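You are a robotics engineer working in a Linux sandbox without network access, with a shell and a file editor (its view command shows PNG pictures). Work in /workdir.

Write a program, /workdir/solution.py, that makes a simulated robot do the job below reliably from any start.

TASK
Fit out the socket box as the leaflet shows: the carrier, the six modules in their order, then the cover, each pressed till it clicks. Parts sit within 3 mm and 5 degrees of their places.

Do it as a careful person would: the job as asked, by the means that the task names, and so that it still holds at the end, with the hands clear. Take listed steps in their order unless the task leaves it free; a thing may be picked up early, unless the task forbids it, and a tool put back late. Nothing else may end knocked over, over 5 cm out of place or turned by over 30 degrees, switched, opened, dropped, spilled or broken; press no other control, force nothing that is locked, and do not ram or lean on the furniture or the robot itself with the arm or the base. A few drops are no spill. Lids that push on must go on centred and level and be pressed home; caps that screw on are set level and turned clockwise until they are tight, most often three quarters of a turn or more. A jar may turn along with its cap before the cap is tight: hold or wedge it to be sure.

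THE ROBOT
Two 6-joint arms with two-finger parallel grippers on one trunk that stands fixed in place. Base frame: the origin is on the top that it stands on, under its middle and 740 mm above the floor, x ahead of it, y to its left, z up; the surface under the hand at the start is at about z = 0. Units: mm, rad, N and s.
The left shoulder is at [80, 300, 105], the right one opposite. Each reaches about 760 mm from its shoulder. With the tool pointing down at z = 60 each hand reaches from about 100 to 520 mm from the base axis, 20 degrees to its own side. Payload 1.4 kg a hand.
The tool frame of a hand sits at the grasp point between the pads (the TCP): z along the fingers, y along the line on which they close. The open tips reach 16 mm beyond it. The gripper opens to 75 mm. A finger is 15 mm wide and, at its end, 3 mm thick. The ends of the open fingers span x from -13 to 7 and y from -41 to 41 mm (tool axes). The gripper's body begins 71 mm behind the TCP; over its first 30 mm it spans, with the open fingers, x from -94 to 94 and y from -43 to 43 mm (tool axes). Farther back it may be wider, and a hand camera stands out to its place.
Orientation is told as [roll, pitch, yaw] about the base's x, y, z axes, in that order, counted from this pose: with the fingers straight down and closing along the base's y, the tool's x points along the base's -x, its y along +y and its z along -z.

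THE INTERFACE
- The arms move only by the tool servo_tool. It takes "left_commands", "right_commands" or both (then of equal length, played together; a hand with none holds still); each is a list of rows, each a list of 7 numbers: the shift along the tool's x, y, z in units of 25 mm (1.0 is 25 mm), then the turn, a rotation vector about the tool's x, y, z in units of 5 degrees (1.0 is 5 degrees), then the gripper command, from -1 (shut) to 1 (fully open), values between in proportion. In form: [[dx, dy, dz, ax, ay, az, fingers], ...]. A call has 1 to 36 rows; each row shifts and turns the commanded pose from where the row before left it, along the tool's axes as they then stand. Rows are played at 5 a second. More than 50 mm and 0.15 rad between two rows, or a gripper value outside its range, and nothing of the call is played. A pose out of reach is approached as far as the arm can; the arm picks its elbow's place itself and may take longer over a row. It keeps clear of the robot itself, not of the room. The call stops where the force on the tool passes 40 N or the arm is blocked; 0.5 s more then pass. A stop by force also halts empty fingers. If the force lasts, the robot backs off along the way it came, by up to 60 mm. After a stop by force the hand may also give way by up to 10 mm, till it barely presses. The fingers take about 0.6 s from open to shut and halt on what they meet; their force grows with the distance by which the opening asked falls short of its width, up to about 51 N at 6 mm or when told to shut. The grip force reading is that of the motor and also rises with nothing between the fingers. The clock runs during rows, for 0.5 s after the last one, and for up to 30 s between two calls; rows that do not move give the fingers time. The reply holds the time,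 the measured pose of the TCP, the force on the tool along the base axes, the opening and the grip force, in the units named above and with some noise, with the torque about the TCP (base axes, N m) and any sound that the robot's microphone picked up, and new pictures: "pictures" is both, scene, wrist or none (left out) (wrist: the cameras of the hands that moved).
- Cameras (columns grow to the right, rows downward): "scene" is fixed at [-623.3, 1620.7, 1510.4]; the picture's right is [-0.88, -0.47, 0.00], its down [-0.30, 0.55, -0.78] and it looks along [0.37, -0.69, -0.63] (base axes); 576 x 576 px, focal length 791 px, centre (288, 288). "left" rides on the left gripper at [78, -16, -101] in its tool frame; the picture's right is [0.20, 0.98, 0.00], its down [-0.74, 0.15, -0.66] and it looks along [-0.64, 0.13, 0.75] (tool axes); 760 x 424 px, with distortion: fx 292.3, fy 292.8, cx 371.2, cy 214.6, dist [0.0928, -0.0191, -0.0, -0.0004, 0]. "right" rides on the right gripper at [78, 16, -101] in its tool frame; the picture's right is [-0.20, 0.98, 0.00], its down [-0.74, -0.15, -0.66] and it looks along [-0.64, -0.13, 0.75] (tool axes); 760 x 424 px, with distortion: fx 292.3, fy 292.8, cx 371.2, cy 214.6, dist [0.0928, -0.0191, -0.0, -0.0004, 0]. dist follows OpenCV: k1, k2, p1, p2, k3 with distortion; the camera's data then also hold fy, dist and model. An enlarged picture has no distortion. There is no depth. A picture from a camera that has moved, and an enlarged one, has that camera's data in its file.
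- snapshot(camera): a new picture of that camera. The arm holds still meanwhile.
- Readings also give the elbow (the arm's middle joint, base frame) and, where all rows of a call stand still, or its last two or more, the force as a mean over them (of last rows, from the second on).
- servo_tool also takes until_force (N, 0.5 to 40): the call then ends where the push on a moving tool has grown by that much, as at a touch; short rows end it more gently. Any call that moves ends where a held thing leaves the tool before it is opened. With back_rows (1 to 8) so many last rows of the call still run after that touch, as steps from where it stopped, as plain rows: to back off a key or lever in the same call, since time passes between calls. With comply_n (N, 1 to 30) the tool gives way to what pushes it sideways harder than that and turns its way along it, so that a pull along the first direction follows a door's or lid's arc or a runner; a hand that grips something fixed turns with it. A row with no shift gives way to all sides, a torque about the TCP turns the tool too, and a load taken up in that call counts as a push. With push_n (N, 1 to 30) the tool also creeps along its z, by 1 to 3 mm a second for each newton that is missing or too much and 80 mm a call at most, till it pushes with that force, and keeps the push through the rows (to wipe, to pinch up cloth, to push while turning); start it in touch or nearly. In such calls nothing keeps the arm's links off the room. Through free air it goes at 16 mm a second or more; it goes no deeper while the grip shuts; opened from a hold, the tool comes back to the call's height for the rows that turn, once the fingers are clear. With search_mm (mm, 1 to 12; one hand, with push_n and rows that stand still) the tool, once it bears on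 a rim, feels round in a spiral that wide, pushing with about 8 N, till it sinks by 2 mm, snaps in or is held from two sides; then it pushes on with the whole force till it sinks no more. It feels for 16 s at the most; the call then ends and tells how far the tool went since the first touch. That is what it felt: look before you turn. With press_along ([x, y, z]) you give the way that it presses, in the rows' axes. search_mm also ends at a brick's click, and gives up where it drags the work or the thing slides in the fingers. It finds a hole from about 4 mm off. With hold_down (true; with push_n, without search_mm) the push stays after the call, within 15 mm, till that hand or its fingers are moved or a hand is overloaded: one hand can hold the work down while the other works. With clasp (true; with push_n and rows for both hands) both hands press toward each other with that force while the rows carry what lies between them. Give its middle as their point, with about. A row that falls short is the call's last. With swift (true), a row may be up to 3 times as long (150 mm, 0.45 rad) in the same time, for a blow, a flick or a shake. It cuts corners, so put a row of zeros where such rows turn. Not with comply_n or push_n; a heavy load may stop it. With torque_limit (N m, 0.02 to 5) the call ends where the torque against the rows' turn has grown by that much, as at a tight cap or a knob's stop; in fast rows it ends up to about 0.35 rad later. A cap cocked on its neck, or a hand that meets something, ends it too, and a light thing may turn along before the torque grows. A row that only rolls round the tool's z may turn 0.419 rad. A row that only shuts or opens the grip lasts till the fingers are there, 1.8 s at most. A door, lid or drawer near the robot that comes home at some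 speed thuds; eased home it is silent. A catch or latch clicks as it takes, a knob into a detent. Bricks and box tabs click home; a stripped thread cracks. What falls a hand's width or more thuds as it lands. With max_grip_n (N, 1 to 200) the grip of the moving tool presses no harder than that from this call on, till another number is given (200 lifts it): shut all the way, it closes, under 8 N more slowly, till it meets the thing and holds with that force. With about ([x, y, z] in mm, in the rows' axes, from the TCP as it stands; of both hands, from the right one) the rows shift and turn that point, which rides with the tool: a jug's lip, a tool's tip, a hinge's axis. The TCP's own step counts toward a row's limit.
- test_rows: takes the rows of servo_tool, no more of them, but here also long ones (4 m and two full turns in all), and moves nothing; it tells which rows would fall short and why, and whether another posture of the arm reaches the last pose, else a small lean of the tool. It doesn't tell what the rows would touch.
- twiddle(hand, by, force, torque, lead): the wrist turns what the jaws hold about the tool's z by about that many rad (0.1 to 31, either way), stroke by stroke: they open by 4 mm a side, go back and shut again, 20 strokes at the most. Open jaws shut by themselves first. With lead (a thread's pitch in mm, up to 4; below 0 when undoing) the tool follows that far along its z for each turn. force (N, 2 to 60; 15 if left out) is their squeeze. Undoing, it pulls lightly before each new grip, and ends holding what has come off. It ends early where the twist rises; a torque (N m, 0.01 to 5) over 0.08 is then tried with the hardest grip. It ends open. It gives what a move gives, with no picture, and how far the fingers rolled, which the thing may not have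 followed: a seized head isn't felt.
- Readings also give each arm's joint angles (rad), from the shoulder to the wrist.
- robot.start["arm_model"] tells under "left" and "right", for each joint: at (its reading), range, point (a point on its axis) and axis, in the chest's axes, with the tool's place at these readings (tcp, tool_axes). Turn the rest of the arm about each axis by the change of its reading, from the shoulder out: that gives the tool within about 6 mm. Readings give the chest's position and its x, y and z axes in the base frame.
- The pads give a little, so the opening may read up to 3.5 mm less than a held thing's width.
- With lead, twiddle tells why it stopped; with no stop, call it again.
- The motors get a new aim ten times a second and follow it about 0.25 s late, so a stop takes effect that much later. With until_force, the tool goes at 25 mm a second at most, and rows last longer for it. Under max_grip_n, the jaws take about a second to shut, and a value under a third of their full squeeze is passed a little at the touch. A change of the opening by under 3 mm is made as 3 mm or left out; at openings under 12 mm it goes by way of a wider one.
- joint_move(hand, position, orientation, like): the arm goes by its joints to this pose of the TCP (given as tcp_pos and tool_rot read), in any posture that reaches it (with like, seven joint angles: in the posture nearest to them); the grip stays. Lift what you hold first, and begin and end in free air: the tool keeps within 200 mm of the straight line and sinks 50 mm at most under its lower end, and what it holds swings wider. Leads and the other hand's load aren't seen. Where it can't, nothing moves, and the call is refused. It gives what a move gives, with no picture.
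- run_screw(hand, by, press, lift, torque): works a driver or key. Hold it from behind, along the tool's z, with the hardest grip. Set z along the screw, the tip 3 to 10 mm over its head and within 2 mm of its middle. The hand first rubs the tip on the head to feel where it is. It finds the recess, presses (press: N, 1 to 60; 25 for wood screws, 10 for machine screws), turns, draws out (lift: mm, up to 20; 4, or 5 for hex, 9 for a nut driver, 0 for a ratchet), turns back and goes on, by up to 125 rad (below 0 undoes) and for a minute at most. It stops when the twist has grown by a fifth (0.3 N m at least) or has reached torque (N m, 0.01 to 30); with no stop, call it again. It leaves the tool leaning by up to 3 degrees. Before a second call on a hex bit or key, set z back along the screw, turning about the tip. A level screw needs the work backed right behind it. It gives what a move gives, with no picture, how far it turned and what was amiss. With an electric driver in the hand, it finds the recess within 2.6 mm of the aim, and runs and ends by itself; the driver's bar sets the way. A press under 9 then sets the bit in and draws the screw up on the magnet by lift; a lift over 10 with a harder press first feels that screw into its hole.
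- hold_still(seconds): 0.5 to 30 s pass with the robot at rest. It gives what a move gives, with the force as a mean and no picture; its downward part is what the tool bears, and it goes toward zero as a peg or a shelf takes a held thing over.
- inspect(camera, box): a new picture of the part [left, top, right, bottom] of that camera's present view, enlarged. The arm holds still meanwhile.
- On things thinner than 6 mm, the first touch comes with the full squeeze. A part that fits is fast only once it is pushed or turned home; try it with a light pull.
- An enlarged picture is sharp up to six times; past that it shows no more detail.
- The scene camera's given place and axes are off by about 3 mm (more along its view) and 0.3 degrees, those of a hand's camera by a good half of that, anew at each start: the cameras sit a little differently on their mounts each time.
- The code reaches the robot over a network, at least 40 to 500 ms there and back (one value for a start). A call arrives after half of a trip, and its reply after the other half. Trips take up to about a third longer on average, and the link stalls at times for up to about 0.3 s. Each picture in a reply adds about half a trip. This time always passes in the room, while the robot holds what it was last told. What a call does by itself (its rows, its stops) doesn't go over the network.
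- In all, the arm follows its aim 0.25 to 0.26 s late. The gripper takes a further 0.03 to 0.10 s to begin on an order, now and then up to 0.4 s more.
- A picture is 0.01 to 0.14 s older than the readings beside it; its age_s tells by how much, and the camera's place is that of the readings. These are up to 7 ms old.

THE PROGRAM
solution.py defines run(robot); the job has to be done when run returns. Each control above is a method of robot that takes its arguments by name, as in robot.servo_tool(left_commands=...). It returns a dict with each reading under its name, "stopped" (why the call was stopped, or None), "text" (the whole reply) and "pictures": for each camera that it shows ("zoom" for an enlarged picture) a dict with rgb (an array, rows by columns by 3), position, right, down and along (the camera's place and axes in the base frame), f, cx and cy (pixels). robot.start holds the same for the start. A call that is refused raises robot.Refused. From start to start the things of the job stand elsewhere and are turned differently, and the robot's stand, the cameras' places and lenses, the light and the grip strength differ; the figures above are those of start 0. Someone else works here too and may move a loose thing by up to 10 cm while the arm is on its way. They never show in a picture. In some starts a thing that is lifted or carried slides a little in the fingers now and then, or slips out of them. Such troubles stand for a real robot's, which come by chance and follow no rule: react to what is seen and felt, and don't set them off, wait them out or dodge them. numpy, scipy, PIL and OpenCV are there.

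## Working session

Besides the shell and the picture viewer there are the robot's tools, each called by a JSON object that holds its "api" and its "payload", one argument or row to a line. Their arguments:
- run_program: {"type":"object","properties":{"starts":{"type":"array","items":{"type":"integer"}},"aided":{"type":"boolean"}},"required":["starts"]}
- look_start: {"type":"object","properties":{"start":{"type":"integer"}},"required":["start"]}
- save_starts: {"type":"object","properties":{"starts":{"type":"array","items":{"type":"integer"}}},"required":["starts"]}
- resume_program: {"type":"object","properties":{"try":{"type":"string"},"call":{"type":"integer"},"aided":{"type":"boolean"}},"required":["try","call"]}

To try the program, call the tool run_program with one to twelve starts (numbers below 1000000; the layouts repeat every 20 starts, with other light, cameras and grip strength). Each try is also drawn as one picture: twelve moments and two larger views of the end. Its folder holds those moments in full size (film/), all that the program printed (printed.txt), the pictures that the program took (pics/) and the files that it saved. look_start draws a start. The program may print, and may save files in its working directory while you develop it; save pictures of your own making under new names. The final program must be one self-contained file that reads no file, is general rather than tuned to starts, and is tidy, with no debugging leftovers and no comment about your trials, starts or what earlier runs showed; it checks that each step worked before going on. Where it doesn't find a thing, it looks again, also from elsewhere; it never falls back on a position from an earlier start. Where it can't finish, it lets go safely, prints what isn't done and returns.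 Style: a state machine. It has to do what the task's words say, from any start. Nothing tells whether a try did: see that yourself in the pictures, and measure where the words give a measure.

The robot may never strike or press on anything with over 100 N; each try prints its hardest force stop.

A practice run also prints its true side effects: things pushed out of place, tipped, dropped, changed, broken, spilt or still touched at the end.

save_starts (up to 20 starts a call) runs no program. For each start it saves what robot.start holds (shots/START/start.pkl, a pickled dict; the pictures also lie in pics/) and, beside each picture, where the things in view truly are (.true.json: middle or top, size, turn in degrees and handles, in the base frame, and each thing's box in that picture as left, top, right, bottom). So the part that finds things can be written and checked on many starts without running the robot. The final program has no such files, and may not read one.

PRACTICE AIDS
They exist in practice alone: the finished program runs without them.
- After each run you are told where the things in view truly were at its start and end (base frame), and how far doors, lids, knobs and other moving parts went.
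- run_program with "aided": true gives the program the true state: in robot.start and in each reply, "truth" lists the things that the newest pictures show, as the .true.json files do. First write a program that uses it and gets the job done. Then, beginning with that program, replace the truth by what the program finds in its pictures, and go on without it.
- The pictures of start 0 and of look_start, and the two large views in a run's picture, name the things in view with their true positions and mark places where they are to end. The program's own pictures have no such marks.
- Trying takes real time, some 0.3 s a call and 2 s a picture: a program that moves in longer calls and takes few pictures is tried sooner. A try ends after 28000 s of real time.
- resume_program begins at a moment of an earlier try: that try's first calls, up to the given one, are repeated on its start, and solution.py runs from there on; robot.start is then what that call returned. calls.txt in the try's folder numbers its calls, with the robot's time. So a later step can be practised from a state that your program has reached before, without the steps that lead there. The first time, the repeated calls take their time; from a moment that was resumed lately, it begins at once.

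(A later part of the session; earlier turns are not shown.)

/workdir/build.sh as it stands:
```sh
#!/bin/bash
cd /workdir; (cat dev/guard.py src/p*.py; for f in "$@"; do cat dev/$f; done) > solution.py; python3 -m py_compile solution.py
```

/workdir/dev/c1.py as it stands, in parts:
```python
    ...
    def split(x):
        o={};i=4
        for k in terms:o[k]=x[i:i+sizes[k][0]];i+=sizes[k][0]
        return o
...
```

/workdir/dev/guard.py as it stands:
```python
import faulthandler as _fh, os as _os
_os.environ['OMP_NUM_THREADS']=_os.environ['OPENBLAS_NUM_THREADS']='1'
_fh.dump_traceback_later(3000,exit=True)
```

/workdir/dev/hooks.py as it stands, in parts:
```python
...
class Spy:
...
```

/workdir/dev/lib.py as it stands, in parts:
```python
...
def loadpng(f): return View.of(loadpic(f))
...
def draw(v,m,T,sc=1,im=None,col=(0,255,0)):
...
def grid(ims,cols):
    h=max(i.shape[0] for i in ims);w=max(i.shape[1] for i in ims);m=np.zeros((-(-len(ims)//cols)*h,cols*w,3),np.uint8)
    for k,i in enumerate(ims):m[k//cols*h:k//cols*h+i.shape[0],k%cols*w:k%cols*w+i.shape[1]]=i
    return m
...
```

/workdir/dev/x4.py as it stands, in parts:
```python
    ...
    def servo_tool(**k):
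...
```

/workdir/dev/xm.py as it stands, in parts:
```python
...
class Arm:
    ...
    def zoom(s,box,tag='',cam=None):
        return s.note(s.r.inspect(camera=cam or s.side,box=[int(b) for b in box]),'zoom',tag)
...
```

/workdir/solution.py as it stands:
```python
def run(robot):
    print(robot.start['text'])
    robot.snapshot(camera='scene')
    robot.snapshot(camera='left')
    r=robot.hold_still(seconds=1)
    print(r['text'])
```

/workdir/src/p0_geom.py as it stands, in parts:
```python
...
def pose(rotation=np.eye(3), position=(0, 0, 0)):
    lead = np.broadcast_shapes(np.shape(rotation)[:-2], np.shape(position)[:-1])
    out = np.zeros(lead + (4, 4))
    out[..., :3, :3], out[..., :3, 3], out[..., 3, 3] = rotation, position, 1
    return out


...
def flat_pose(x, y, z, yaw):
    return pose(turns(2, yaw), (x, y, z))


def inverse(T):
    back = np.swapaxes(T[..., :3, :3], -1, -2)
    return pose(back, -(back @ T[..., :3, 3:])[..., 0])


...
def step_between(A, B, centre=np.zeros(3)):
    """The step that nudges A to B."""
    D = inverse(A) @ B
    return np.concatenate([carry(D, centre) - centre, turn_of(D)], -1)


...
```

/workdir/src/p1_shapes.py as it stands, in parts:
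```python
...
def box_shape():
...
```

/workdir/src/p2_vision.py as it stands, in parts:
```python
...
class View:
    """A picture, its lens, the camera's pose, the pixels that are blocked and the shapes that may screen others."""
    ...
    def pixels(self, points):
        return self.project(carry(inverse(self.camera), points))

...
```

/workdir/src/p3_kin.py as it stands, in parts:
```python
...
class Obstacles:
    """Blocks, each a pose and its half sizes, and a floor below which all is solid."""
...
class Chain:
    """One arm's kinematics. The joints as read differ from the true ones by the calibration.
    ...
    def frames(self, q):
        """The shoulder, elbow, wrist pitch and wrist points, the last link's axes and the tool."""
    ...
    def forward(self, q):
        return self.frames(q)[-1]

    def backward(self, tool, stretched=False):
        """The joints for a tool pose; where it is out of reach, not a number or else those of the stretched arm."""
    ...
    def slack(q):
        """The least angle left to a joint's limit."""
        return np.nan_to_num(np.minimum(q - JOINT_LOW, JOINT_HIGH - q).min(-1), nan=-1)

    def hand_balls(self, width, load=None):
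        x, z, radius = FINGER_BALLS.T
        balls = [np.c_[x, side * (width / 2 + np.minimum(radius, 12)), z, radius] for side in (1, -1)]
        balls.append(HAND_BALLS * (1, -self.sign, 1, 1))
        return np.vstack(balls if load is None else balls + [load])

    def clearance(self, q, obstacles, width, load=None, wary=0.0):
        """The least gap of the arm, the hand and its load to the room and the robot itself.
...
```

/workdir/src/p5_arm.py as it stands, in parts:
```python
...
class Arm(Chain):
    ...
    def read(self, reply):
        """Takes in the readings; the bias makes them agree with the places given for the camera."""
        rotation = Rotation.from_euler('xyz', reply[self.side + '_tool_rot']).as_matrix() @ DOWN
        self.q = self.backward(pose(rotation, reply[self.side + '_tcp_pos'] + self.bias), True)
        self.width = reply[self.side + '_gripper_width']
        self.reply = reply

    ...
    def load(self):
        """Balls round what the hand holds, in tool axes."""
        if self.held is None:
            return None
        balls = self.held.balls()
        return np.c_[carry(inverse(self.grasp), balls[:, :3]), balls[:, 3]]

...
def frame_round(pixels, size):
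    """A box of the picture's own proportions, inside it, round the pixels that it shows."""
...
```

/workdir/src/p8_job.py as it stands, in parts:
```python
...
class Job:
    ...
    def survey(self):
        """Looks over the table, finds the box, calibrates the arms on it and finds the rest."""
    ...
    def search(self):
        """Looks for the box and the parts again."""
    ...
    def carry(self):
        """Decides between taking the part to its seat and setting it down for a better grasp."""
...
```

{"api": "resume_program", "payload": {
  "try": "039_start129",
  "call": 48,
  "aided": true
}}

```text
start 129: the program ran to its end; ended at 97 s after 3 calls; force stops 0; side effects: none; picture: runs/040_start129/film.png
truly, at the start (base frame, mm): socket box middle [293.0, 83.0, 29.0], turned -93.0 degrees; carrier frame middle [161.0, 301.0, 13.0], turned -91.0 degrees; white power socket middle [365.0, -318.0, 28.0], turned 166.0 degrees; black rocker module middle [271.0, -116.0, 20.0], turned 102.0 degrees; yellow charger module middle [380.0, -192.0, 20.0], turned 37.0 degrees; green pilot light middle [269.0, -213.0, 20.0], turned 85.0 degrees; blue dimmer module middle [180.0, -108.0, 17.0], turned 177.0 degrees; red power socket middle [190.0, -186.0, 28.0], turned 178.0 degrees; cover frame middle [394.0, 423.0, 18.0], turned -23.0 degrees; socket module board middle [286.0, -212.0, 5.0], turned -93.0 degrees; socket cover board middle [275.0, 377.0, 5.0], turned -92.0 degrees; socket strip leaflet middle [525.0, 77.0, 133.0], turned -92.0 degrees
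truly, at the end (base frame, mm): socket box middle [293.0, 83.0, 29.0], turned -93.0 degrees; carrier frame middle [161.0, 301.0, 13.0], turned -91.0 degrees; white power socket middle [365.0, -318.0, 28.0], turned 166.0 degrees; yellow charger module middle [380.0, -192.0, 20.0], turned 37.0 degrees; green pilot light middle [269.0, -213.0, 20.0], turned 85.0 degrees; blue dimmer module middle [180.0, -108.0, 17.0], turned 177.0 degrees; cover frame middle [394.0, 423.0, 18.0], turned -23.0 degrees; socket module board middle [286.0, -212.0, 5.0], turned -93.0 degrees; socket cover board middle [275.0, 377.0, 5.0], turned -92.0 degrees; socket strip leaflet middle [525.0, 77.0, 133.0], turned -92.0 degrees
time: 94.3
left_tcp_pos: [96.8, 131.5, 174.5]
left_tool_rot: [-0.255, 0.382, 0.934]
left_wrist_force: [5.4, 4.6, 2.9]
left_wrist_torque: [-0.07, -0.23, -0.56]
left_gripper_width: 0.0
left_grasp_force: 38.9
left_joint angles: [0.782, -0.806, 0.0, 2.253, 1.37, 1.244, 1.819]
left_elbow: [-61.0, 420.0, 287.9]
right_tcp_pos: [139.0, -472.9, 192.2]
right_tool_rot: [-0.017, -0.253, -1.147]
right_wrist_force: [0.6, -2.2, 2.3]
right_wrist_torque: [-0.04, -0.05, 0.06]
right_gripper_width: 0.0
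right_grasp_force: 38.5
right_joint angles: [-1.127, -0.332, 0.0, 1.815, 1.407, 1.592, 0.017]
right_elbow: [32.0, -240.0, 355.0]
left joints allow a turn about the tool's z of: [4.538, 0.0]
chest position: [-0.1, -0.0, 105.1]
chest axes: [[1.0, 0.0, 0.0], [0.0, 1.0, 0.0], [0.0, 0.0, 1.0]]
time: 97.0
left_tcp_pos: [96.8, 131.6, 174.2]
left_tool_rot: [-0.255, 0.382, 0.934]
left_wrist_force: [5.1, 2.6, 2.2]
left_mean force: [4.6, 3.19, 2.67]
left_wrist_torque: [-0.07, -0.27, -0.53]
left_gripper_width: 0.0
left_grasp_force: 38.8
left_joint angles: [0.782, -0.805, 0.0, 2.255, 1.37, 1.244, 1.819]
left_elbow: [-61.0, 420.0, 287.9]
right_tcp_pos: [138.9, -472.8, 192.0]
right_tool_rot: [-0.017, -0.252, -1.147]
right_wrist_force: [0.8, -1.7, 2.6]
right_mean force: [1.83, -1.92, 2.3]
right_wrist_torque: [-0.05, -0.04, 0.05]
right_gripper_width: 0.0
right_grasp_force: 38.6
right_joint angles: [-1.127, -0.332, 0.0, 1.815, 1.407, 1.592, 0.017]
right_elbow: [32.0, -240.0, 355.0]
chest position: [-0.1, -0.0, 105.1]
chest axes: [[1.0, 0.0, 0.0], [0.0, 1.0, 0.0], [0.0, 0.0, 1.0]]
```

```bash
cd /workdir && ls runs/040_start129/pics; cat > /tmp/a.py <<'EOF'
exec(open('/workdir/dev/lib.py').read())
S=pickle.load(open('/workdir/shots/9/start.pkl','rb'))
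for j in S['arm_model']['left']['joints'] if 'joints' in S['arm_model']['left'] else S['arm_model']['left']: print(j)
c=Chain('left')
R=Rotation.from_euler('xyz',[-0.255, 0.382, 0.934]).as_matrix()@DOWN
q=c.backward(pose(R,(96.8,131.5,174.5)),True);print(np.round(q,3).tolist())
print(c.clearance(q[None],Obstacles([],-1000),0))
T=c.forward(q);print(carry(T,c.hand_balls(0)[-11:,:3]))
print(c.frames(q)[:4])
EOF
python3 /tmp/a.py
```

```text
064_scene.json
064_scene.png
065_left.json
065_left.png
at
range
point
axis
slides
tcp
tool_axes
[-0.781, -0.806, 0.682, 1.371, -0.326, -1.819]
[46.92]
[[167.93 210.24 217.4 ]
 [117.89 240.23 203.36]
 [122.66 148.19 246.17]
 [ 72.62 178.17 232.13]
 [142.02 231.67 227.29]
 [122.19 206.13 243.4 ]
 [122.6  221.53 274.83]
 [123.02 237.37 307.15]
 [ 95.45 162.18 287.56]
 [ 81.4  138.3  299.44]
 [ 65.89 107.86 306.77]]
(array([ 74.2 , 285.92, 105.  ]), array([-61.07, 420.07, 287.76]), array([106.29, 254.09, 377.57]), array([123.02, 237.5 , 307.42]))
```

View /workdir/runs/040_start129/film.png

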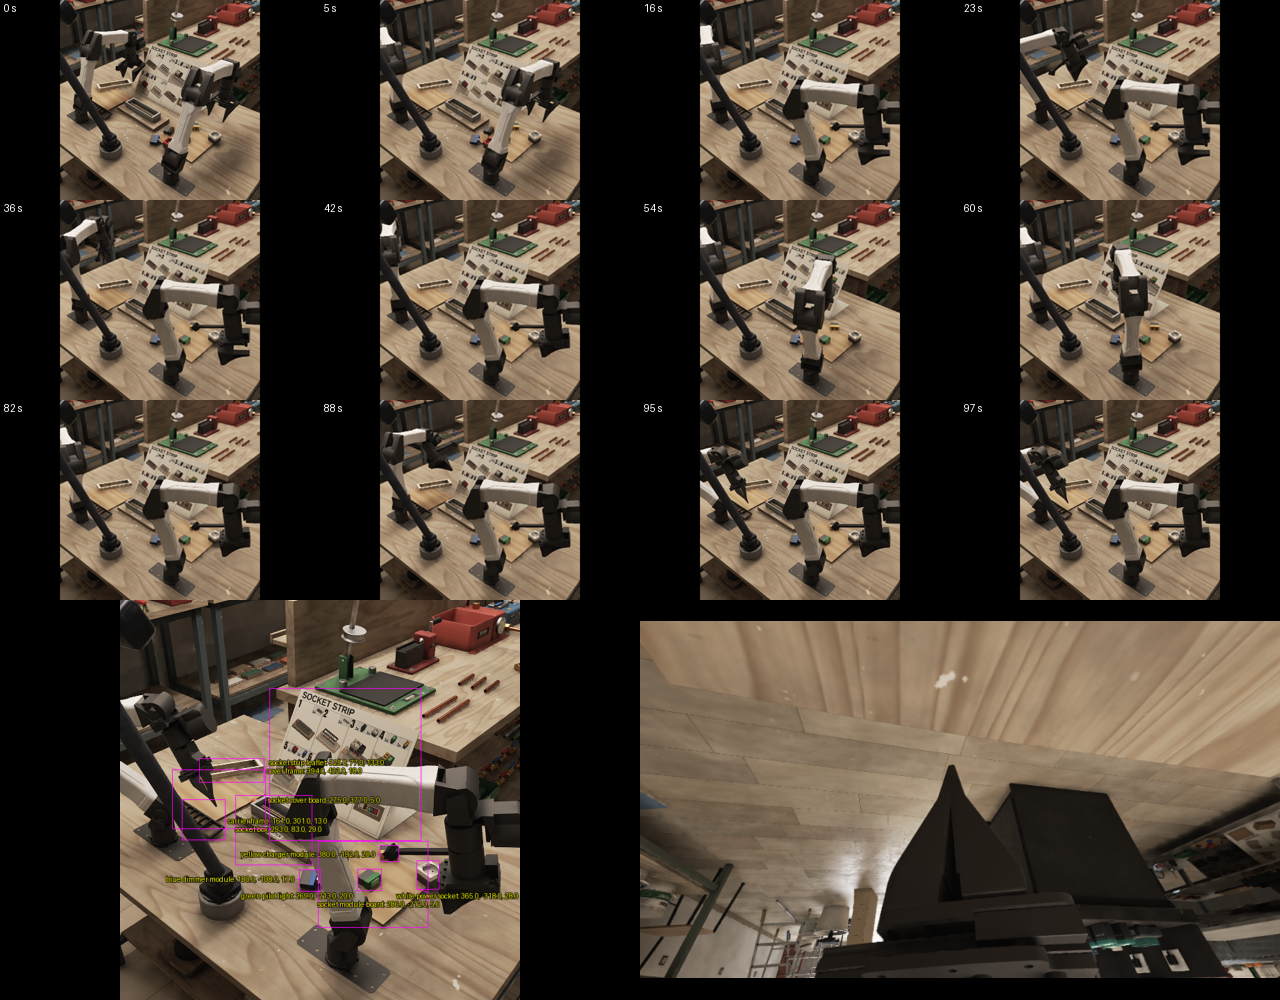

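```bash
cd /workdir && cat > /tmp/a.py <<'EOF'
exec(open('/workdir/dev/lib.py').read())
for s in (9,0,3):
  S=pickle.load(open(f'/workdir/shots/{s}/start.pkl','rb'))
  for side in('left','right'):print(s,side,S['arm_model'][side]['range'])
EOF
python3 /tmp/a.py; ls runs/039_start129/pics | sed -n 1,60p | tr '\n' ' '; cat dev/x3.py; cat dev/hooks.py | head -45 | cut -c1-220
```

```text
9 left [[-2.58309, 3.01942], [-1.53589, 2.05949], [0.0, 0.0], [0.03491, 3.05433], [-1.53589, 1.53589], [0.03491, 3.10669], [-2.05949, 2.05949]]
9 right [[-2.58309, 3.01942], [-1.53589, 2.05949], [0.0, 0.0], [0.03491, 3.05433], [-1.53589, 1.53589], [0.03491, 3.10669], [-2.05949, 2.05949]]
0 left [[-2.58309, 3.01942], [-1.53589, 2.05949], [0.0, 0.0], [0.03491, 3.05433], [-1.53589, 1.53589], [0.03491, 3.10669], [-2.05949, 2.05949]]
0 right [[-2.58309, 3.01942], [-1.53589, 2.05949], [0.0, 0.0], [0.03491, 3.05433], [-1.53589, 1.53589], [0.03491, 3.10669], [-2.05949, 2.05949]]
3 left [[-2.58309, 3.01942], [-1.53589, 2.05949], [0.0, 0.0], [0.03491, 3.05433], [-1.53589, 1.53589], [0.03491, 3.10669], [-2.05949, 2.05949]]
3 right [[-2.58309, 3.01942], [-1.53589, 2.05949], [0.0, 0.0], [0.03491, 3.05433], [-1.53589, 1.53589], [0.03491, 3.10669], [-2.05949, 2.05949]]
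000_left.json 000_left.png 000_right.json 000_right.png 000_scene.json 000_scene.png 007_zoom.json 007_zoom.png 008_zoom.json 008_zoom.png 013_left.json 013_left.png 015_left.json 015_left.png 018_left.json 018_left.png 020_left.json 020_left.png 023_left.json 023_left.png 025_left.json 025_left.png 028_left.json 028_left.png 030_left.json 030_left.png 037_right.json 037_right.png 039_right.json 039_right.png 042_right.json 042_right.png 044_right.json 044_right.png 047_right.json 047_right.png 049_right.json 049_right.png 052_right.json 052_right.png 054_right.json 054_right.png 060_zoom.json 060_zoom.png 067_zoom.json 067_zoom.png 068_zoom.json 068_zoom.png 071_left.json 071_left.png 074_left.json 074_left.png 076_left.json 076_left.png 079_left.json 079_left.png 081_left.json 081_left.png 084_left.json 084_left.png def run(robot):
    job=Job(Spy(robot));loop(job,job.survey,lambda job,state:False,200,10);job.finish();judge(job)
import pickle as _pk,time as _tm,re as _re,copy as _cp
np.set_printoptions(precision=1,suppress=True,linewidth=190)
cv2.setNumThreads(1)
K6=np.array([1,1,1,57.3,57.3,57.3]);LOG=[];_T0=_tm.process_time();TR={};NC=[0];PL=[]
def tilt_of(T):return np.arccos(np.clip(T[2,2],-1,1))
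def say(*a):print(f'[{NC[0]} {_tm.process_time()-_T0:.0f}]',*a,file=_LF,flush=True)
_LF=open('log.txt','w')
def tname(n):return n.split()[-1] if n in('socket box','socket strip leaflet') else n.split()[1]+'board' if 'board' in n else n.split()[0]
def ttruth(r):return {tname(t['name']):t for t in r.get('truth') or []}
def keep(**k):LOG.append(k)
class Spy:
    def __init__(s,r):s.r=r;s.start=r.start;s.Refused=r.Refused;TR.update(ttruth(r.start))
    def __getattr__(s,n):
        if n[0]=='_':raise AttributeError(n)
        def call(**k):
            try:o=getattr(s.r,n)(**k)
            except s.Refused as e:say('REFUSED',n,e);raise
            NC[0]+=1;TR.update(ttruth(o))
            extra=[l for l in o['text'].split('\n') if not _re.match(r'(stops so far|time|left_|right_|chest|(left|right) joints allow)',l)]
            if 'leant' in o['text']:print(NC[0],'LEANT',' | '.join(extra)[:100])
            if n in('servo_tool','joint_move') and (extra or o['stopped']) or n=='test_rows' and 'short' in o['text']:say('TEXT',o['stopped'],' | '.join(extra)[:300])
            return o
        return call
def packview(v):
    d=dict(v.__dict__);d['screens']=[];d['arm']=v.arm and v.arm.side;d['image']=cv2.imencode('.jpg',np.clip(v.image,0,255).round().astype(np.uint8),[1,97,cv2.IMWRITE_JPEG_SAMPLING_FACTOR,cv2.IMWRITE_JPEG_SAMPLING_FACTOR_
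    for k in('blocked','behind_fingers'):
        if d.get(k) is not None:d[k]=cv2.imencode('.png',d[k])[1]
    return d
def vs(part,P):
    t=TR.get(part.name.split()[0])
    return f"{carry(P,part.shape.centre)-t['centre']} tilt {tilt_of(P)/DEG:.0f}/{t['tilt']} yaw {(yaw_of(P)/DEG-t['yaw']+90)%180-90:.0f}" if t and P is not None else ''
def report(job):
    room=job.room
    for n,P,c in[('box',room.box,np.array([0,0,29.])),('leaflet',room.leaflet,np.array([0,0,133.]))]+[('moduleboard' if s.half[0]<120 else 'coverboard',P,s.centre) for P,s in room.boards]:
        t=TR.get(n)
        if t:say(n,carry(P,c)-t['centre'],f'yaw {(yaw_of(P)/DEG-t["yaw"]+180)%360-180:.1f}')
    say('missing',[p.name for p in room.parts if p.pose is None])
    for a in job.arms:say(a.side,a.calibration[:6]/DEG,a.calibration[9:15]*K6,a.calibration[15:]*K6)
def _note(job,tag,*w):
    arm=job.arm;room=job.room
    off=lambda:step_between(room.box@job.part.seat,arm.tool@inverse(arm.grasp))*K6
    if tag in('study','watch','hold','box'):
        part,m,P,views,guess=w[:5]
        keep(tag=tag,n=NC[0],part=part.name,m=m,P=P,guess=guess,views=[packview(v) for v in views],tool=arm and arm.tool,fitted=[p.fitted for p in room.parts],box=room.box,truth=dict(TR),width=arm and arm.width)
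        if P is None:return say(tag,part.name,'no view')
```

```bash
cd /workdir && cat > /tmp/a.py <<'EOF'
exec(open('/workdir/dev/lib.py').read())
ims=[cv2.imread(f'/workdir/runs/{f}.png') for f in('039_start129/pics/060_zoom','040_start129/pics/065_left')]
cv2.imwrite('/workdir/pics/a.png',grid(ims,2))
for f in('039_start129/pics/060_zoom','040_start129/pics/065_left'):
    v=loadpng(f'/workdir/runs/{f}.png');c=Chain('left');m=flat_pose(0,0,0,-11.72*DEG)@CAMERA
    print(np.round(c.backward(v.camera@inverse(m),True),3).tolist())
EOF
python3 /tmp/a.py; cat runs/039_start129/printed.txt | head
```

```text
[0.225, 0.055, 0.136, 1.301, -0.542, -1.906]
[-0.792, -0.804, 0.682, 1.366, -0.324, -1.827]
49 survey the arm fell short
All parts are fitted.
JUDGE ok 11111111 states {'survey': 2, 'pick': 12, 'approach': 8, 'set_down': 4}
```

View /workdir/pics/a.png

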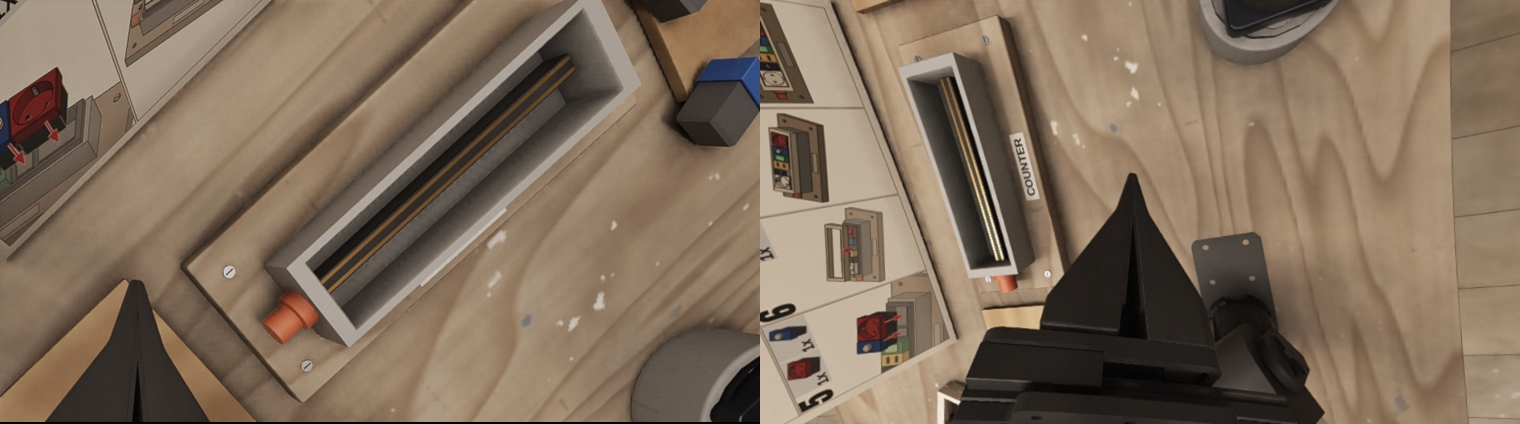

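```bash
cd /workdir && cat > dev/x8.py <<'EOF'
class Stop(Exception):pass
def run(robot):
    np.set_printoptions(precision=3)
    old=Arm.go
    def go(self,corners):
        q0=self.q.copy()
        try:old(self,corners)
        except Interrupted as e:
            print('FAIL',e,'\nfrom',q0,'\ncorners',np.array(corners),'\nq',self.q,'\nlag',self.lag,self.reply['text'][:700]);raise Stop
        if NC[0]>40:print(NC[0],'go',corners[-1],self.q-corners[-1])
        if NC[0]>60:raise Stop
    Arm.go=go
    job=Job(Spy(robot))
    try:job.survey()
    except Stop:pass
EOF
./build.sh hooks.py x8.py
```

```text
(no output)
```

{"api": "run_program", "payload": {
  "starts": [129],
  "aided": true
}}

```text
start 129: the program ran to its end; ended at 94 s after 49 calls; force stops 0; side effects: none; picture: runs/041_start129/film.png
truly, at the start (base frame, mm): socket box middle [293.0, 83.0, 29.0], turned -93.0 degrees; carrier frame middle [161.0, 301.0, 13.0], turned -91.0 degrees; white power socket middle [365.0, -318.0, 28.0], turned 166.0 degrees; black rocker module middle [271.0, -116.0, 20.0], turned 102.0 degrees; yellow charger module middle [380.0, -192.0, 20.0], turned 37.0 degrees; green pilot light middle [269.0, -213.0, 20.0], turned 85.0 degrees; blue dimmer module middle [180.0, -108.0, 17.0], turned 177.0 degrees; red power socket middle [190.0, -186.0, 28.0], turned 178.0 degrees; cover frame middle [394.0, 423.0, 18.0], turned -23.0 degrees; socket module board middle [286.0, -212.0, 5.0], turned -93.0 degrees; socket cover board middle [275.0, 377.0, 5.0], turned -92.0 degrees; socket strip leaflet middle [525.0, 77.0, 133.0], turned -92.0 degrees
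truly, at the end (base frame, mm): socket box middle [293.0, 83.0, 29.0], turned -93.0 degrees; carrier frame middle [161.0, 301.0, 13.0], turned -91.0 degrees; white power socket middle [365.0, -318.0, 28.0], turned 166.0 degrees; black rocker module middle [271.0, -116.0, 20.0], turned 102.0 degrees; yellow charger module middle [380.0, -192.0, 20.0], turned 37.0 degrees; green pilot light middle [269.0, -213.0, 20.0], turned 85.0 degrees; blue dimmer module middle [180.0, -108.0, 17.0], turned 177.0 degrees; cover frame middle [394.0, 423.0, 18.0], turned -23.0 degrees; socket module board middle [286.0, -212.0, 5.0], turned -93.0 degrees; socket cover board middle [275.0, 377.0, 5.0], turned -92.0 degrees; socket strip leaflet middle [525.0, 77.0, 133.0], turned -92.0 degrees
42 go [-0.873 -0.062 -0.045  1.294 -0.     0.   ] [ 0.006 -0.    -0.002  0.    -0.003 -0.005]
44 go [-1.136 -0.331  0.243  1.407 -0.016  0.006] [ 0.004  0.003 -0.004  0.    -0.005  0.005]
46 go [ 0.223  0.051  0.14   1.298 -0.542 -1.914] [-0.004  0.003 -0.007  0.007  0.006  0.003]
FAIL the arm fell short 
from [ 0.22   0.057  0.131  1.306 -0.537 -1.912] 
corners [[-0.782 -0.795  0.681  1.359 -0.331 -1.914]] 
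q [-0.792 -0.8    0.68   1.366 -0.325 -1.833] 
lag [[ 0.007  0.013  0.013  0.013  0.012  0.01 ]
 [-0.01  -0.011 -0.018 -0.016 -0.013 -0.011]] time: 93.7
left_tcp_pos: [97.5, 130.7, 174.4]
left_tool_rot: [-0.25, 0.384, 0.939]
left_wrist_force: [5.7, 2.8, 2.8]
left_mean force: [5.75, 3.8, 2.86]
left_wrist_torque: [-0.06, -0.23, -0.46]
left_gripper_width: 0.0
left_grasp_force: 38.1
left_joint angles: [0.778, -0.799, 0.0, 2.251, 1.368, 1.243, 1.819]
left_elbow: [-60.0, 418.9, 288.9]
right_tcp_pos: [138.6, -473.4, 191.9]
right_tool_rot: [-0.019, -0.249, -1.149]
right_wrist_force: [1.5, -2.1, 2.7]
right_mean force: [2.2, -2.01, 2.35]
right_wrist_torque: [-0.04, -0.05, 0.05]
right_gripper_width: 0.0
right_grasp_force: 38.7
right_joint angles: [-1.129, -0.328, 0.0, 1.813, 1.407, 1.595, 0.019]
right_elbow: [31.8, -241.0, 354.9]
left joints
```

```bash
cd /workdir && cat > dev/x8.py <<'EOF'
def run(robot):
    S=_pk.load(open('/workdir/shots/9/start.pkl','rb')) if 0 else None
    w=View.of(robot.snapshot(camera='scene')['pictures']['scene'])
    robot.inspect(camera='scene',box=frame_round(w.pixels((100,230,240)+CORNERS*130),w.size))
    print(robot.start['text'][-400:])
    for s in(1,-1):print(robot.test_rows(left_commands=[[0,0,0,0,0,s*0.5,-1]]*3)['text'])
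    for k in range(4):
        r=robot.servo_tool(left_commands=[[0,0,1.0,0,0,0,-1]]+[[0,0,0,0,0,0,-1]]*2);print(r['left_joint angles'],r['left_wrist_torque'],r['text'].split('\n')[-3][:100])
EOF
./build.sh hooks.py x8.py
```

```text
(no output)
```

{"api": "resume_program", "payload": {
  "try": "039_start129",
  "call": 48,
  "aided": true
}}

```text
start 129: the program ran to its end; ended at 101 s after 8 calls; force stops 0; side effects: none; picture: runs/042_start129/film.png
truly, at the start (base frame, mm): socket box middle [293.0, 83.0, 29.0], turned -93.0 degrees; carrier frame middle [161.0, 301.0, 13.0], turned -91.0 degrees; white power socket middle [365.0, -318.0, 28.0], turned 166.0 degrees; black rocker module middle [271.0, -116.0, 20.0], turned 102.0 degrees; yellow charger module middle [380.0, -192.0, 20.0], turned 37.0 degrees; green pilot light middle [269.0, -213.0, 20.0], turned 85.0 degrees; blue dimmer module middle [180.0, -108.0, 17.0], turned 177.0 degrees; red power socket middle [190.0, -186.0, 28.0], turned 178.0 degrees; cover frame middle [394.0, 423.0, 18.0], turned -23.0 degrees; socket module board middle [286.0, -212.0, 5.0], turned -93.0 degrees; socket cover board middle [275.0, 377.0, 5.0], turned -92.0 degrees; socket strip leaflet middle [525.0, 77.0, 133.0], turned -92.0 degrees
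truly, at the end (base frame, mm): socket box middle [293.0, 83.0, 29.0], turned -93.0 degrees; carrier frame middle [161.0, 301.0, 13.0], turned -91.0 degrees; white power socket middle [365.0, -318.0, 28.0], turned 166.0 degrees; black rocker module middle [271.0, -116.0, 20.0], turned 102.0 degrees; yellow charger module middle [380.0, -192.0, 20.0], turned 37.0 degrees; green pilot light middle [269.0, -213.0, 20.0], turned 85.0 degrees; blue dimmer module middle [180.0, -108.0, 17.0], turned 177.0 degrees; red power socket middle [190.0, -186.0, 28.0], turned 178.0 degrees; cover frame middle [394.0, 423.0, 18.0], turned -23.0 degrees; socket module board middle [286.0, -212.0, 5.0], turned -93.0 degrees; socket cover board middle [275.0, 377.0, 5.0], turned -92.0 degrees; socket strip leaflet middle [525.0, 77.0, 133.0], turned -92.0 degrees
 -1.147]
right_wrist_force: [0.6, -2.2, 2.3]
right_wrist_torque: [-0.04, -0.05, 0.06]
right_gripper_width: 0.0
right_grasp_force: 38.5
right_joint angles: [-1.127, -0.332, 0.0, 1.815, 1.407, 1.592, 0.017]
right_elbow: [32.0, -240.0, 355.0]
left joints allow a turn about the tool's z of: [4.538, 0.0]
chest position: [-0.1, -0.0, 105.1]
chest axes: [[1.0, 0.0, 0.0], [0.0, 1.0, 0.0], [0.0, 0.0, 1.0]]
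every row is in reach
every row is in reach
[0.853, -0.808, 0.0, 2.349, 1.272, 1.267, 1.833] [0.01, -0.32, -0.86] left joints allow a turn about the tool's z of: [4.538, 0.0]
[0.915, -0.801, 0.0, 2.438, 1.155, 1.288, 1.847] [0.03, -0.4, -1.08] left joints allow a turn about the tool's z of: [4.538, 0.0]
[0.923, -0.799, 0.0, 2.468, 1.126, 1.29, 1.85] [0.02, -0.4, -1.11] left joints allow a turn about the tool's z of: [4.538, 0.0]
[0.927, -0.787, 0.0, 2.496, 1.086, 1.29, 1.855] [0.04, -0.37, -1.06] left joints allow a turn about the tool's z of: [4.538, 0.0]
```

```bash
cd /workdir && ls runs/042_start129/pics; cp runs/042_start129/pics/*zoom.png pics/a.png
```

```text
065_scene.json
065_scene.png
066_zoom.json
066_zoom.png
```

View /workdir/pics/a.png

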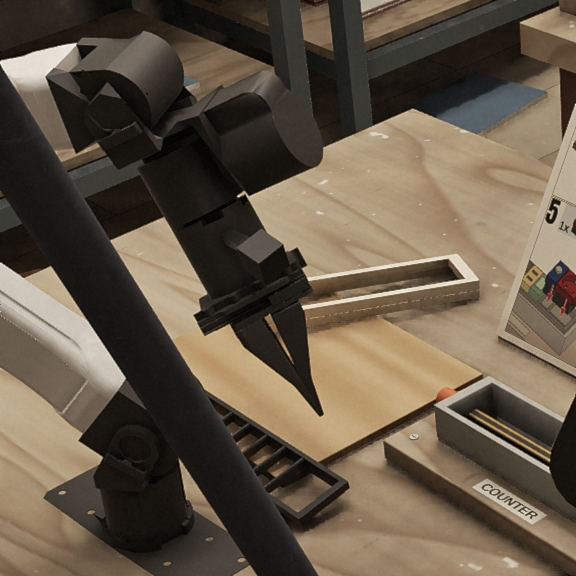

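```bash
cd /workdir && cat > /tmp/a.py <<'EOF'
exec(open('/workdir/dev/lib.py').read())
out=[]
for d in sorted(glob.glob('/workdir/runs/03[3-9]_start*')):
  for f in glob.glob(d+'/pics/*zoom.json'):
    p=json.load(open(f))
    if p['position'][2]>600:continue
    u,_,vt=np.linalg.svd(np.c_[p['right'],p['down'],p['along']]);cam=pose(u@vt,p['position'])
    best=None
    for side in('left','right'):
        c=Chain(side);m=flat_pose(0,0,0,-c.sign*11.72*DEG)@CAMERA
        q=c.backward(cam@inverse(m))
        if c.slack(q)>-0.1: out.append((c.sign,*q,int(d.split('start')[1]),0))
    # keep only unambiguous
    if len(out)>1 and out[-1][0]==-1 and out[-2][0]==1 and np.allclose(Chain('left').forward(np.array(out[-2][1:7]))@flat_pose(0,0,0,-11.72*DEG)@CAMERA,cam,atol=1): out=out[:-2]
o=np.array(out);print(len(o))
for sg in(1,-1):
  for rs in(1,-1):
    k=(o[:,0]==sg)&(o[:,6]*rs>1.84);print('side',sg,'roll sign',rs,k.sum(),'max',(o[k,6]*rs).max(initial=0))
k=(o[:,0]==1)&(o[:,6]<-1.84)&(o[:,4]>1.1)
np.set_printoptions(precision=2);print(o[k][np.argsort(o[k,5])][:,[4,5,6,7]][:60].tolist().__len__());print(o[k][np.argsort(o[k,5])][:,[4,5,6,7]])
EOF
python3 /tmp/a.py | head -70
```

```text
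8136
side 1 roll sign 1 60 max 1.9605399935122692
side 1 roll sign -1 74 max 1.9476997946960197
side -1 roll sign 1 87 max 1.9426952142460574
side -1 roll sign -1 156 max 2.031388738176621
52
[[  1.33  -0.59  -1.85  91.  ]
 [  1.3   -0.54  -1.91 129.  ]
 [  1.31  -0.54  -1.92 109.  ]
 [  1.18  -0.5   -1.91 125.  ]
 [  1.19  -0.49  -1.9  127.  ]
 [  1.39  -0.44  -1.87  91.  ]
 [  1.16  -0.42  -1.86  85.  ]
 [  1.14  -0.42  -1.92  89.  ]
 [  1.16  -0.42  -1.87 105.  ]
 [  1.12  -0.42  -1.84  83.  ]
 [  1.14  -0.42  -1.87  92.  ]
 [  1.11  -0.42  -1.94  69.  ]
 [  1.11  -0.41  -1.94  69.  ]
 [  1.4   -0.29  -1.87 122.  ]
 [  1.36  -0.21  -1.89  71.  ]
 [  1.23  -0.17  -1.85  96.  ]
 [  1.24  -0.16  -1.86 116.  ]
 [  1.28  -0.13  -1.85  99.  ]
 [  1.39  -0.06  -1.84 110.  ]
 [  1.38  -0.06  -1.85  70.  ]
 [  1.38  -0.06  -1.85  90.  ]
 [  1.4   -0.03  -1.95 122.  ]
 [  1.17   0.    -1.88  91.  ]
 [  1.36   0.01  -1.88  75.  ]
 [  1.3    0.06  -1.89 121.  ]
 [  1.16   0.08  -1.89  92.  ]
 [  1.17   0.1   -1.85 100.  ]
 [  1.27   0.11  -1.9   85.  ]
 [  1.26   0.12  -1.92 105.  ]
 [  1.26   0.14  -1.93 104.  ]
 [  1.26   0.14  -1.93 124.  ]
 [  1.38   0.15  -1.89  92.  ]
 [  1.24   0.15  -1.87  94.  ]
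 [  1.38   0.17  -1.86  92.  ]
 [  1.21   0.18  -1.94 113.  ]
 [  1.31   0.21  -1.92 131.  ]
 [  1.35   0.22  -1.87 114.  ]
 [  1.19   0.25  -1.92 111.  ]
 [  1.19   0.25  -1.93  91.  ]
 [  1.31   0.3   -1.85 125.  ]
 [  1.16   0.3   -1.85 119.  ]
 [  1.2    0.35  -1.92 142.  ]
 [  1.27   0.38  -1.93 115.  ]
 [  1.26   0.39  -1.92  95.  ]
 [  1.28   0.39  -1.93  75.  ]
 [  1.27   0.43  -1.85  74.  ]
 [  1.27   0.44  -1.86  94.  ]
 [  1.28   0.44  -1.88 114.  ]
 [  1.22   0.44  -1.86 118.  ]
 [  1.21   0.45  -1.87  78.  ]
 [  1.2    0.46  -1.88  98.  ]
 [  1.23   0.47  -1.89  58.  ]]
```

```bash
cd /workdir && cat > dev/x8.py <<'EOF'
def run(robot):
    np.set_printoptions(precision=3)
    c=Chain('left');aim=np.array([-0.782,-0.795,0.681,1.359,-0.331,-1.914])+np.array([-.01,-.011,.013,.013,.012,0])
    base=aim.copy()
    def to(q):
        nonlocal aim
        P=c.forward(np.linspace(aim,q,7));rows=step_between(P[:-1],P[1:])/np.repeat([25,5*DEG],3)
        r=robot.servo_tool(left_commands=np.c_[rows,-np.ones(6)].tolist()+[[0,0,0,0,0,0,-1]]*2);aim=q
        print(q,r['left_joint angles'],r['left_wrist_torque'],r['stopped'],[l for l in r['text'].split('\n') if 'row' in l])
    for j,d in((0,.25),(0,-.25),(1,.2),(1,-.2),(2,-.2),(2,.2),(3,-.2),(4,.2),(4,-.2)):
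        to(base+np.eye(6)[j]*d);
        to(base)
EOF
./build.sh hooks.py x8.py
```

```text
(no output)
```

{"api": "resume_program", "payload": {
  "try": "039_start129",
  "call": 48,
  "aided": true
}}

```text
start 129: the program ran to its end; ended at 138 s after 18 calls; force stops 0; side effects: none; picture: runs/043_start129/film.png
truly, at the start (base frame, mm): socket box middle [293.0, 83.0, 29.0], turned -93.0 degrees; carrier frame middle [161.0, 301.0, 13.0], turned -91.0 degrees; white power socket middle [365.0, -318.0, 28.0], turned 166.0 degrees; black rocker module middle [271.0, -116.0, 20.0], turned 102.0 degrees; yellow charger module middle [380.0, -192.0, 20.0], turned 37.0 degrees; green pilot light middle [269.0, -213.0, 20.0], turned 85.0 degrees; blue dimmer module middle [180.0, -108.0, 17.0], turned 177.0 degrees; red power socket middle [190.0, -186.0, 28.0], turned 178.0 degrees; cover frame middle [394.0, 423.0, 18.0], turned -23.0 degrees; socket module board middle [286.0, -212.0, 5.0], turned -93.0 degrees; socket cover board middle [275.0, 377.0, 5.0], turned -92.0 degrees; socket strip leaflet middle [525.0, 77.0, 133.0], turned -92.0 degrees
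truly, at the end (base frame, mm): socket box middle [293.0, 83.0, 29.0], turned -93.0 degrees; carrier frame middle [161.0, 301.0, 13.0], turned -91.0 degrees; white power socket middle [365.0, -318.0, 28.0], turned 166.0 degrees; black rocker module middle [271.0, -116.0, 20.0], turned 102.0 degrees; yellow charger module middle [380.0, -192.0, 20.0], turned 37.0 degrees; green pilot light middle [269.0, -213.0, 20.0], turned 85.0 degrees; blue dimmer module middle [180.0, -108.0, 17.0], turned 177.0 degrees; red power socket middle [190.0, -186.0, 28.0], turned 178.0 degrees; cover frame middle [394.0, 423.0, 18.0], turned -23.0 degrees; socket module board middle [286.0, -212.0, 5.0], turned -93.0 degrees; socket cover board middle [275.0, 377.0, 5.0], turned -92.0 degrees; socket strip leaflet middle [525.0, 77.0, 133.0], turned -92.0 degrees
[-0.542 -0.806  0.694  1.372 -0.319 -1.914] [0.55, -0.808, 0.0, 2.255, 1.356, 1.258, 1.857] [0.0, -0.29, -0.36] None []
[-0.792 -0.806  0.694  1.372 -0.319 -1.914] [0.78, -0.81, 0.0, 2.255, 1.381, 1.244, 1.819] [-0.04, -0.2, -0.54] None []
[-1.042 -0.806  0.694  1.372 -0.319 -1.914] [1.012, -0.808, 0.0, 2.257, 1.395, 1.239, 1.791] [-0.01, -0.22, -0.63] None []
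[-0.792 -0.806  0.694  1.372 -0.319 -1.914] [0.777, -0.798, 0.0, 2.255, 1.374, 1.253, 1.82] [0.0, -0.32, -0.37] None []
[-0.792 -0.606  0.694  1.372 -0.319 -1.914] [0.789, -0.609, 0.0, 2.253, 1.367, 1.26, 1.864] [-0.02, -0.14, -0.28] None []
[-0.792 -0.806  0.694  1.372 -0.319 -1.914] [0.775, -0.803, 0.0, 2.262, 1.374, 1.237, 1.819] [-0.09, -0.22, -0.49] None []
[-0.792 -1.006  0.694  1.372 -0.319 -1.914] [0.761, -1.002, 0.0, 2.265, 1.398, 1.236, 1.71] [0.15, -0.5, -0.95] None []
[-0.792 -0.806  0.694  1.372 -0.319 -1.914] [0.778, -0.806, 0.0, 2.262, 1.372, 1.258, 1.822] [0.02, -0.28, -0.39] None []
[-0.792 -0.806  0.494  1.372 -0.319 -1.914] [0.766, -0.805, 0.0, 2.079, 1.379, 1.239, 1.819] [0.05, -0.23, -0.38] None []
[-0.792 -0.806  0.694  1.372 -0.319 -1.914] [0.784, -0.803, 0.0, 2.248, 1.372, 1.264, 1.819] [0.01, -0.25, -0.52] None []
[-0.792 -0.806  0.894  1.372 -0.319 -1.914] [0.773, -0.805, 0.0, 2.44, 1.37, 1.257, 1.81] [-0.06, -0.19, -0.43] None []
[-0.792 -0.806  0.694  1.372 -0.319 -1.914] [0.759, -0.812, 0.0, 2.276, 1.379, 1.229, 1.82] [-0.09, -0.17, -0.36] None []
[-0.792 -0.806  0.694  1.172 -0.319 -1.914] [0.77, -0.806, 0.0, 2.271, 1.201, 1.232, 1.855] [0.06, -0.04, -0.23] None []
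[-0.792 -0.806  0.694  1.372 -0.319 -1.914] [0.754, -0.803, 0.0, 2.271, 1.363, 1.253, 1.822] [0.01, -0.27, -0.34] None []
[-0.792 -0.806  0.694  1.372 -0.119 -1.914] [0.752, -0.808, 0.0, 2.271, 1.368, 1.433, 1.829] [-0.05, -0.14, -0.35] None []
[-0.792 -0.806  0.694  1.372 -0.319 -1.914] [0.754, -0.803, 0.0, 2.265, 1.396, 1.251, 1.82] [0.11, -0.13, -0.31] None []
[-0.792 -0.806  0.694  1.372 -0.519 -1.914] [0.759, -0.799, 0.0, 2.258, 1.408, 1.058, 1.803] [0.06, -0.24, -0.41] None []
[-0.792 -0.806  0.694  1.372 -0.319 -1.914] [0.761, -0.808, 0.0, 2.264, 1.374, 1.232, 1.822] [-0.03, -0.16, -0.35] None []
```

```bash
cd /workdir && cat > /tmp/a.py <<'EOF'
exec(open('/workdir/dev/lib.py').read())
ims=[]
B=flat_pose(293,83,0,-93*DEG);sh=box_shape()
for f in('039_start129/pics/060_zoom','040_start129/pics/065_left'):
    v=loadpng(f'/workdir/runs/{f}.png');ims.append(draw(v,sh,B))
cv2.imwrite('/workdir/pics/a.png',grid(ims,2))
EOF
python3 /tmp/a.py
```

```text
(no output)
```

View /workdir/pics/a.png

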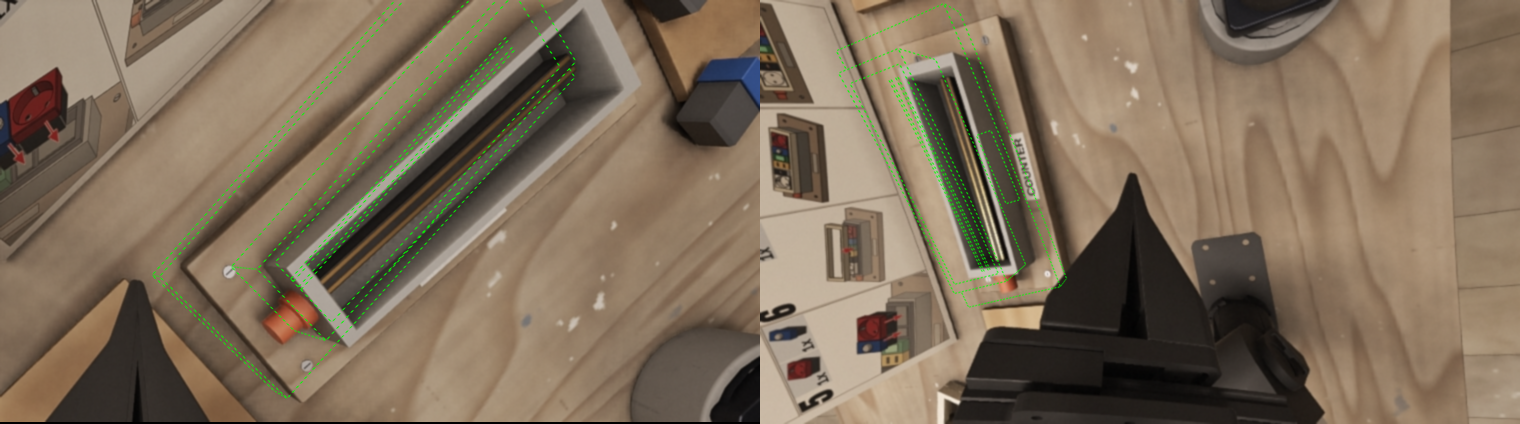

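```bash
cd /workdir && cat > /tmp/a.py <<'EOF'
exec(open('/workdir/dev/lib.py').read())
import re
c=Chain('left')
rows=[eval(re.search(r'\] (\[[^\]]*\])',l)[1]) for l in open('/workdir/runs/043_start129/printed.txt') if l[0]=='[']+[[0.853, -0.808, 0.0, 2.349, 1.272, 1.267, 1.833],[0.915, -0.801, 0.0, 2.438, 1.155, 1.288, 1.847],[0.927, -0.787, 0.0, 2.496, 1.086, 1.29, 1.855]]
np.set_printoptions(precision=0)
for r in rows:
    q=np.array([-r[0],r[1],r[3]-np.pi/2,r[4],r[5]-np.pi/2,-r[6]]);T=c.forward(q);F=c.frames(q)
    print(r[6],'cam',carry(T,np.array([84,-17,-108.])),'tcp',T[:3,3],'-x',carry(T,np.array([-90,0,-80.])),'elbow',F[1])
EOF
python3 /tmp/a.py
```

```text
1.857 cam [116. 113. 307.] tcp [140. 144. 175.] -x [161. 256. 213.] elbow [-86. 389. 287.]
1.819 cam [ 65. 109. 306.] tcp [ 95. 133. 174.] -x [146. 236. 212.] elbow [-62. 420. 287.]
1.791 cam [ 18. 116. 304.] tcp [ 53. 133. 172.] -x [128. 218. 211.] elbow [-31. 445. 287.]
1.82 cam [ 68. 107. 304.] tcp [ 98. 133. 172.] -x [148. 235. 211.] elbow [-61. 419. 289.]
1.864 cam [ 97.  79. 278.] tcp [107. 123. 148.] -x [160. 221. 194.] elbow [-32. 393. 322.]
1.819 cam [ 67. 108. 304.] tcp [ 96. 132. 172.] -x [147. 235. 210.] elbow [-61. 419. 288.]
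1.71 cam [ 27. 143. 316.] tcp [ 80. 149. 189.] -x [132. 251. 224.] elbow [-87. 440. 247.]
1.822 cam [ 68. 107. 302.] tcp [ 98. 134. 170.] -x [148. 236. 210.] elbow [-61. 420. 288.]
1.819 cam [ 63. 114. 360.] tcp [108. 122. 230.] -x [154. 229. 261.] elbow [-63. 418. 288.]
1.819 cam [ 67. 107. 305.] tcp [ 99. 133. 174.] -x [149. 235. 214.] elbow [-60. 420. 288.]
1.81 cam [ 66. 110. 247.] tcp [ 80. 152. 117.] -x [136. 248. 162.] elbow [-62. 419. 288.]
1.82 cam [ 69. 109. 302.] tcp [ 95. 134. 169.] -x [145. 237. 206.] elbow [-64. 418. 287.]
1.855 cam [ 80.  99. 317.] tcp [121. 108. 186.] -x [165. 217. 216.] elbow [-62. 419. 288.]
1.822 cam [ 73. 107. 300.] tcp [102. 133. 168.] -x [150. 237. 208.] elbow [-64. 416. 288.]
1.829 cam [ 82. 106. 279.] tcp [124. 151. 155.] -x [159. 251. 212.] elbow [-65. 417. 287.]
1.82 cam [ 71. 109. 300.] tcp [ 98. 137. 168.] -x [146. 240. 208.] elbow [-64. 416. 288.]
1.803 cam [ 62. 114. 325.] tcp [ 73. 124. 188.] -x [133. 226. 208.] elbow [-63. 416. 289.]
1.822 cam [ 69. 108. 305.] tcp [ 97. 133. 172.] -x [147. 236. 210.] elbow [-64. 418. 287.]
1.833 cam [ 60. 101. 282.] tcp [ 93. 125. 150.] -x [149. 224. 190.] elbow [-52. 429. 287.]
1.847 cam [ 55.  94. 259.] tcp [ 92. 115. 128.] -x [151. 212. 169.] elbow [-43. 434. 289.]
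1.855 cam [ 56.  89. 243.] tcp [ 93. 111. 112.] -x [152. 208. 154.] elbow [-40. 434. 291.]
```

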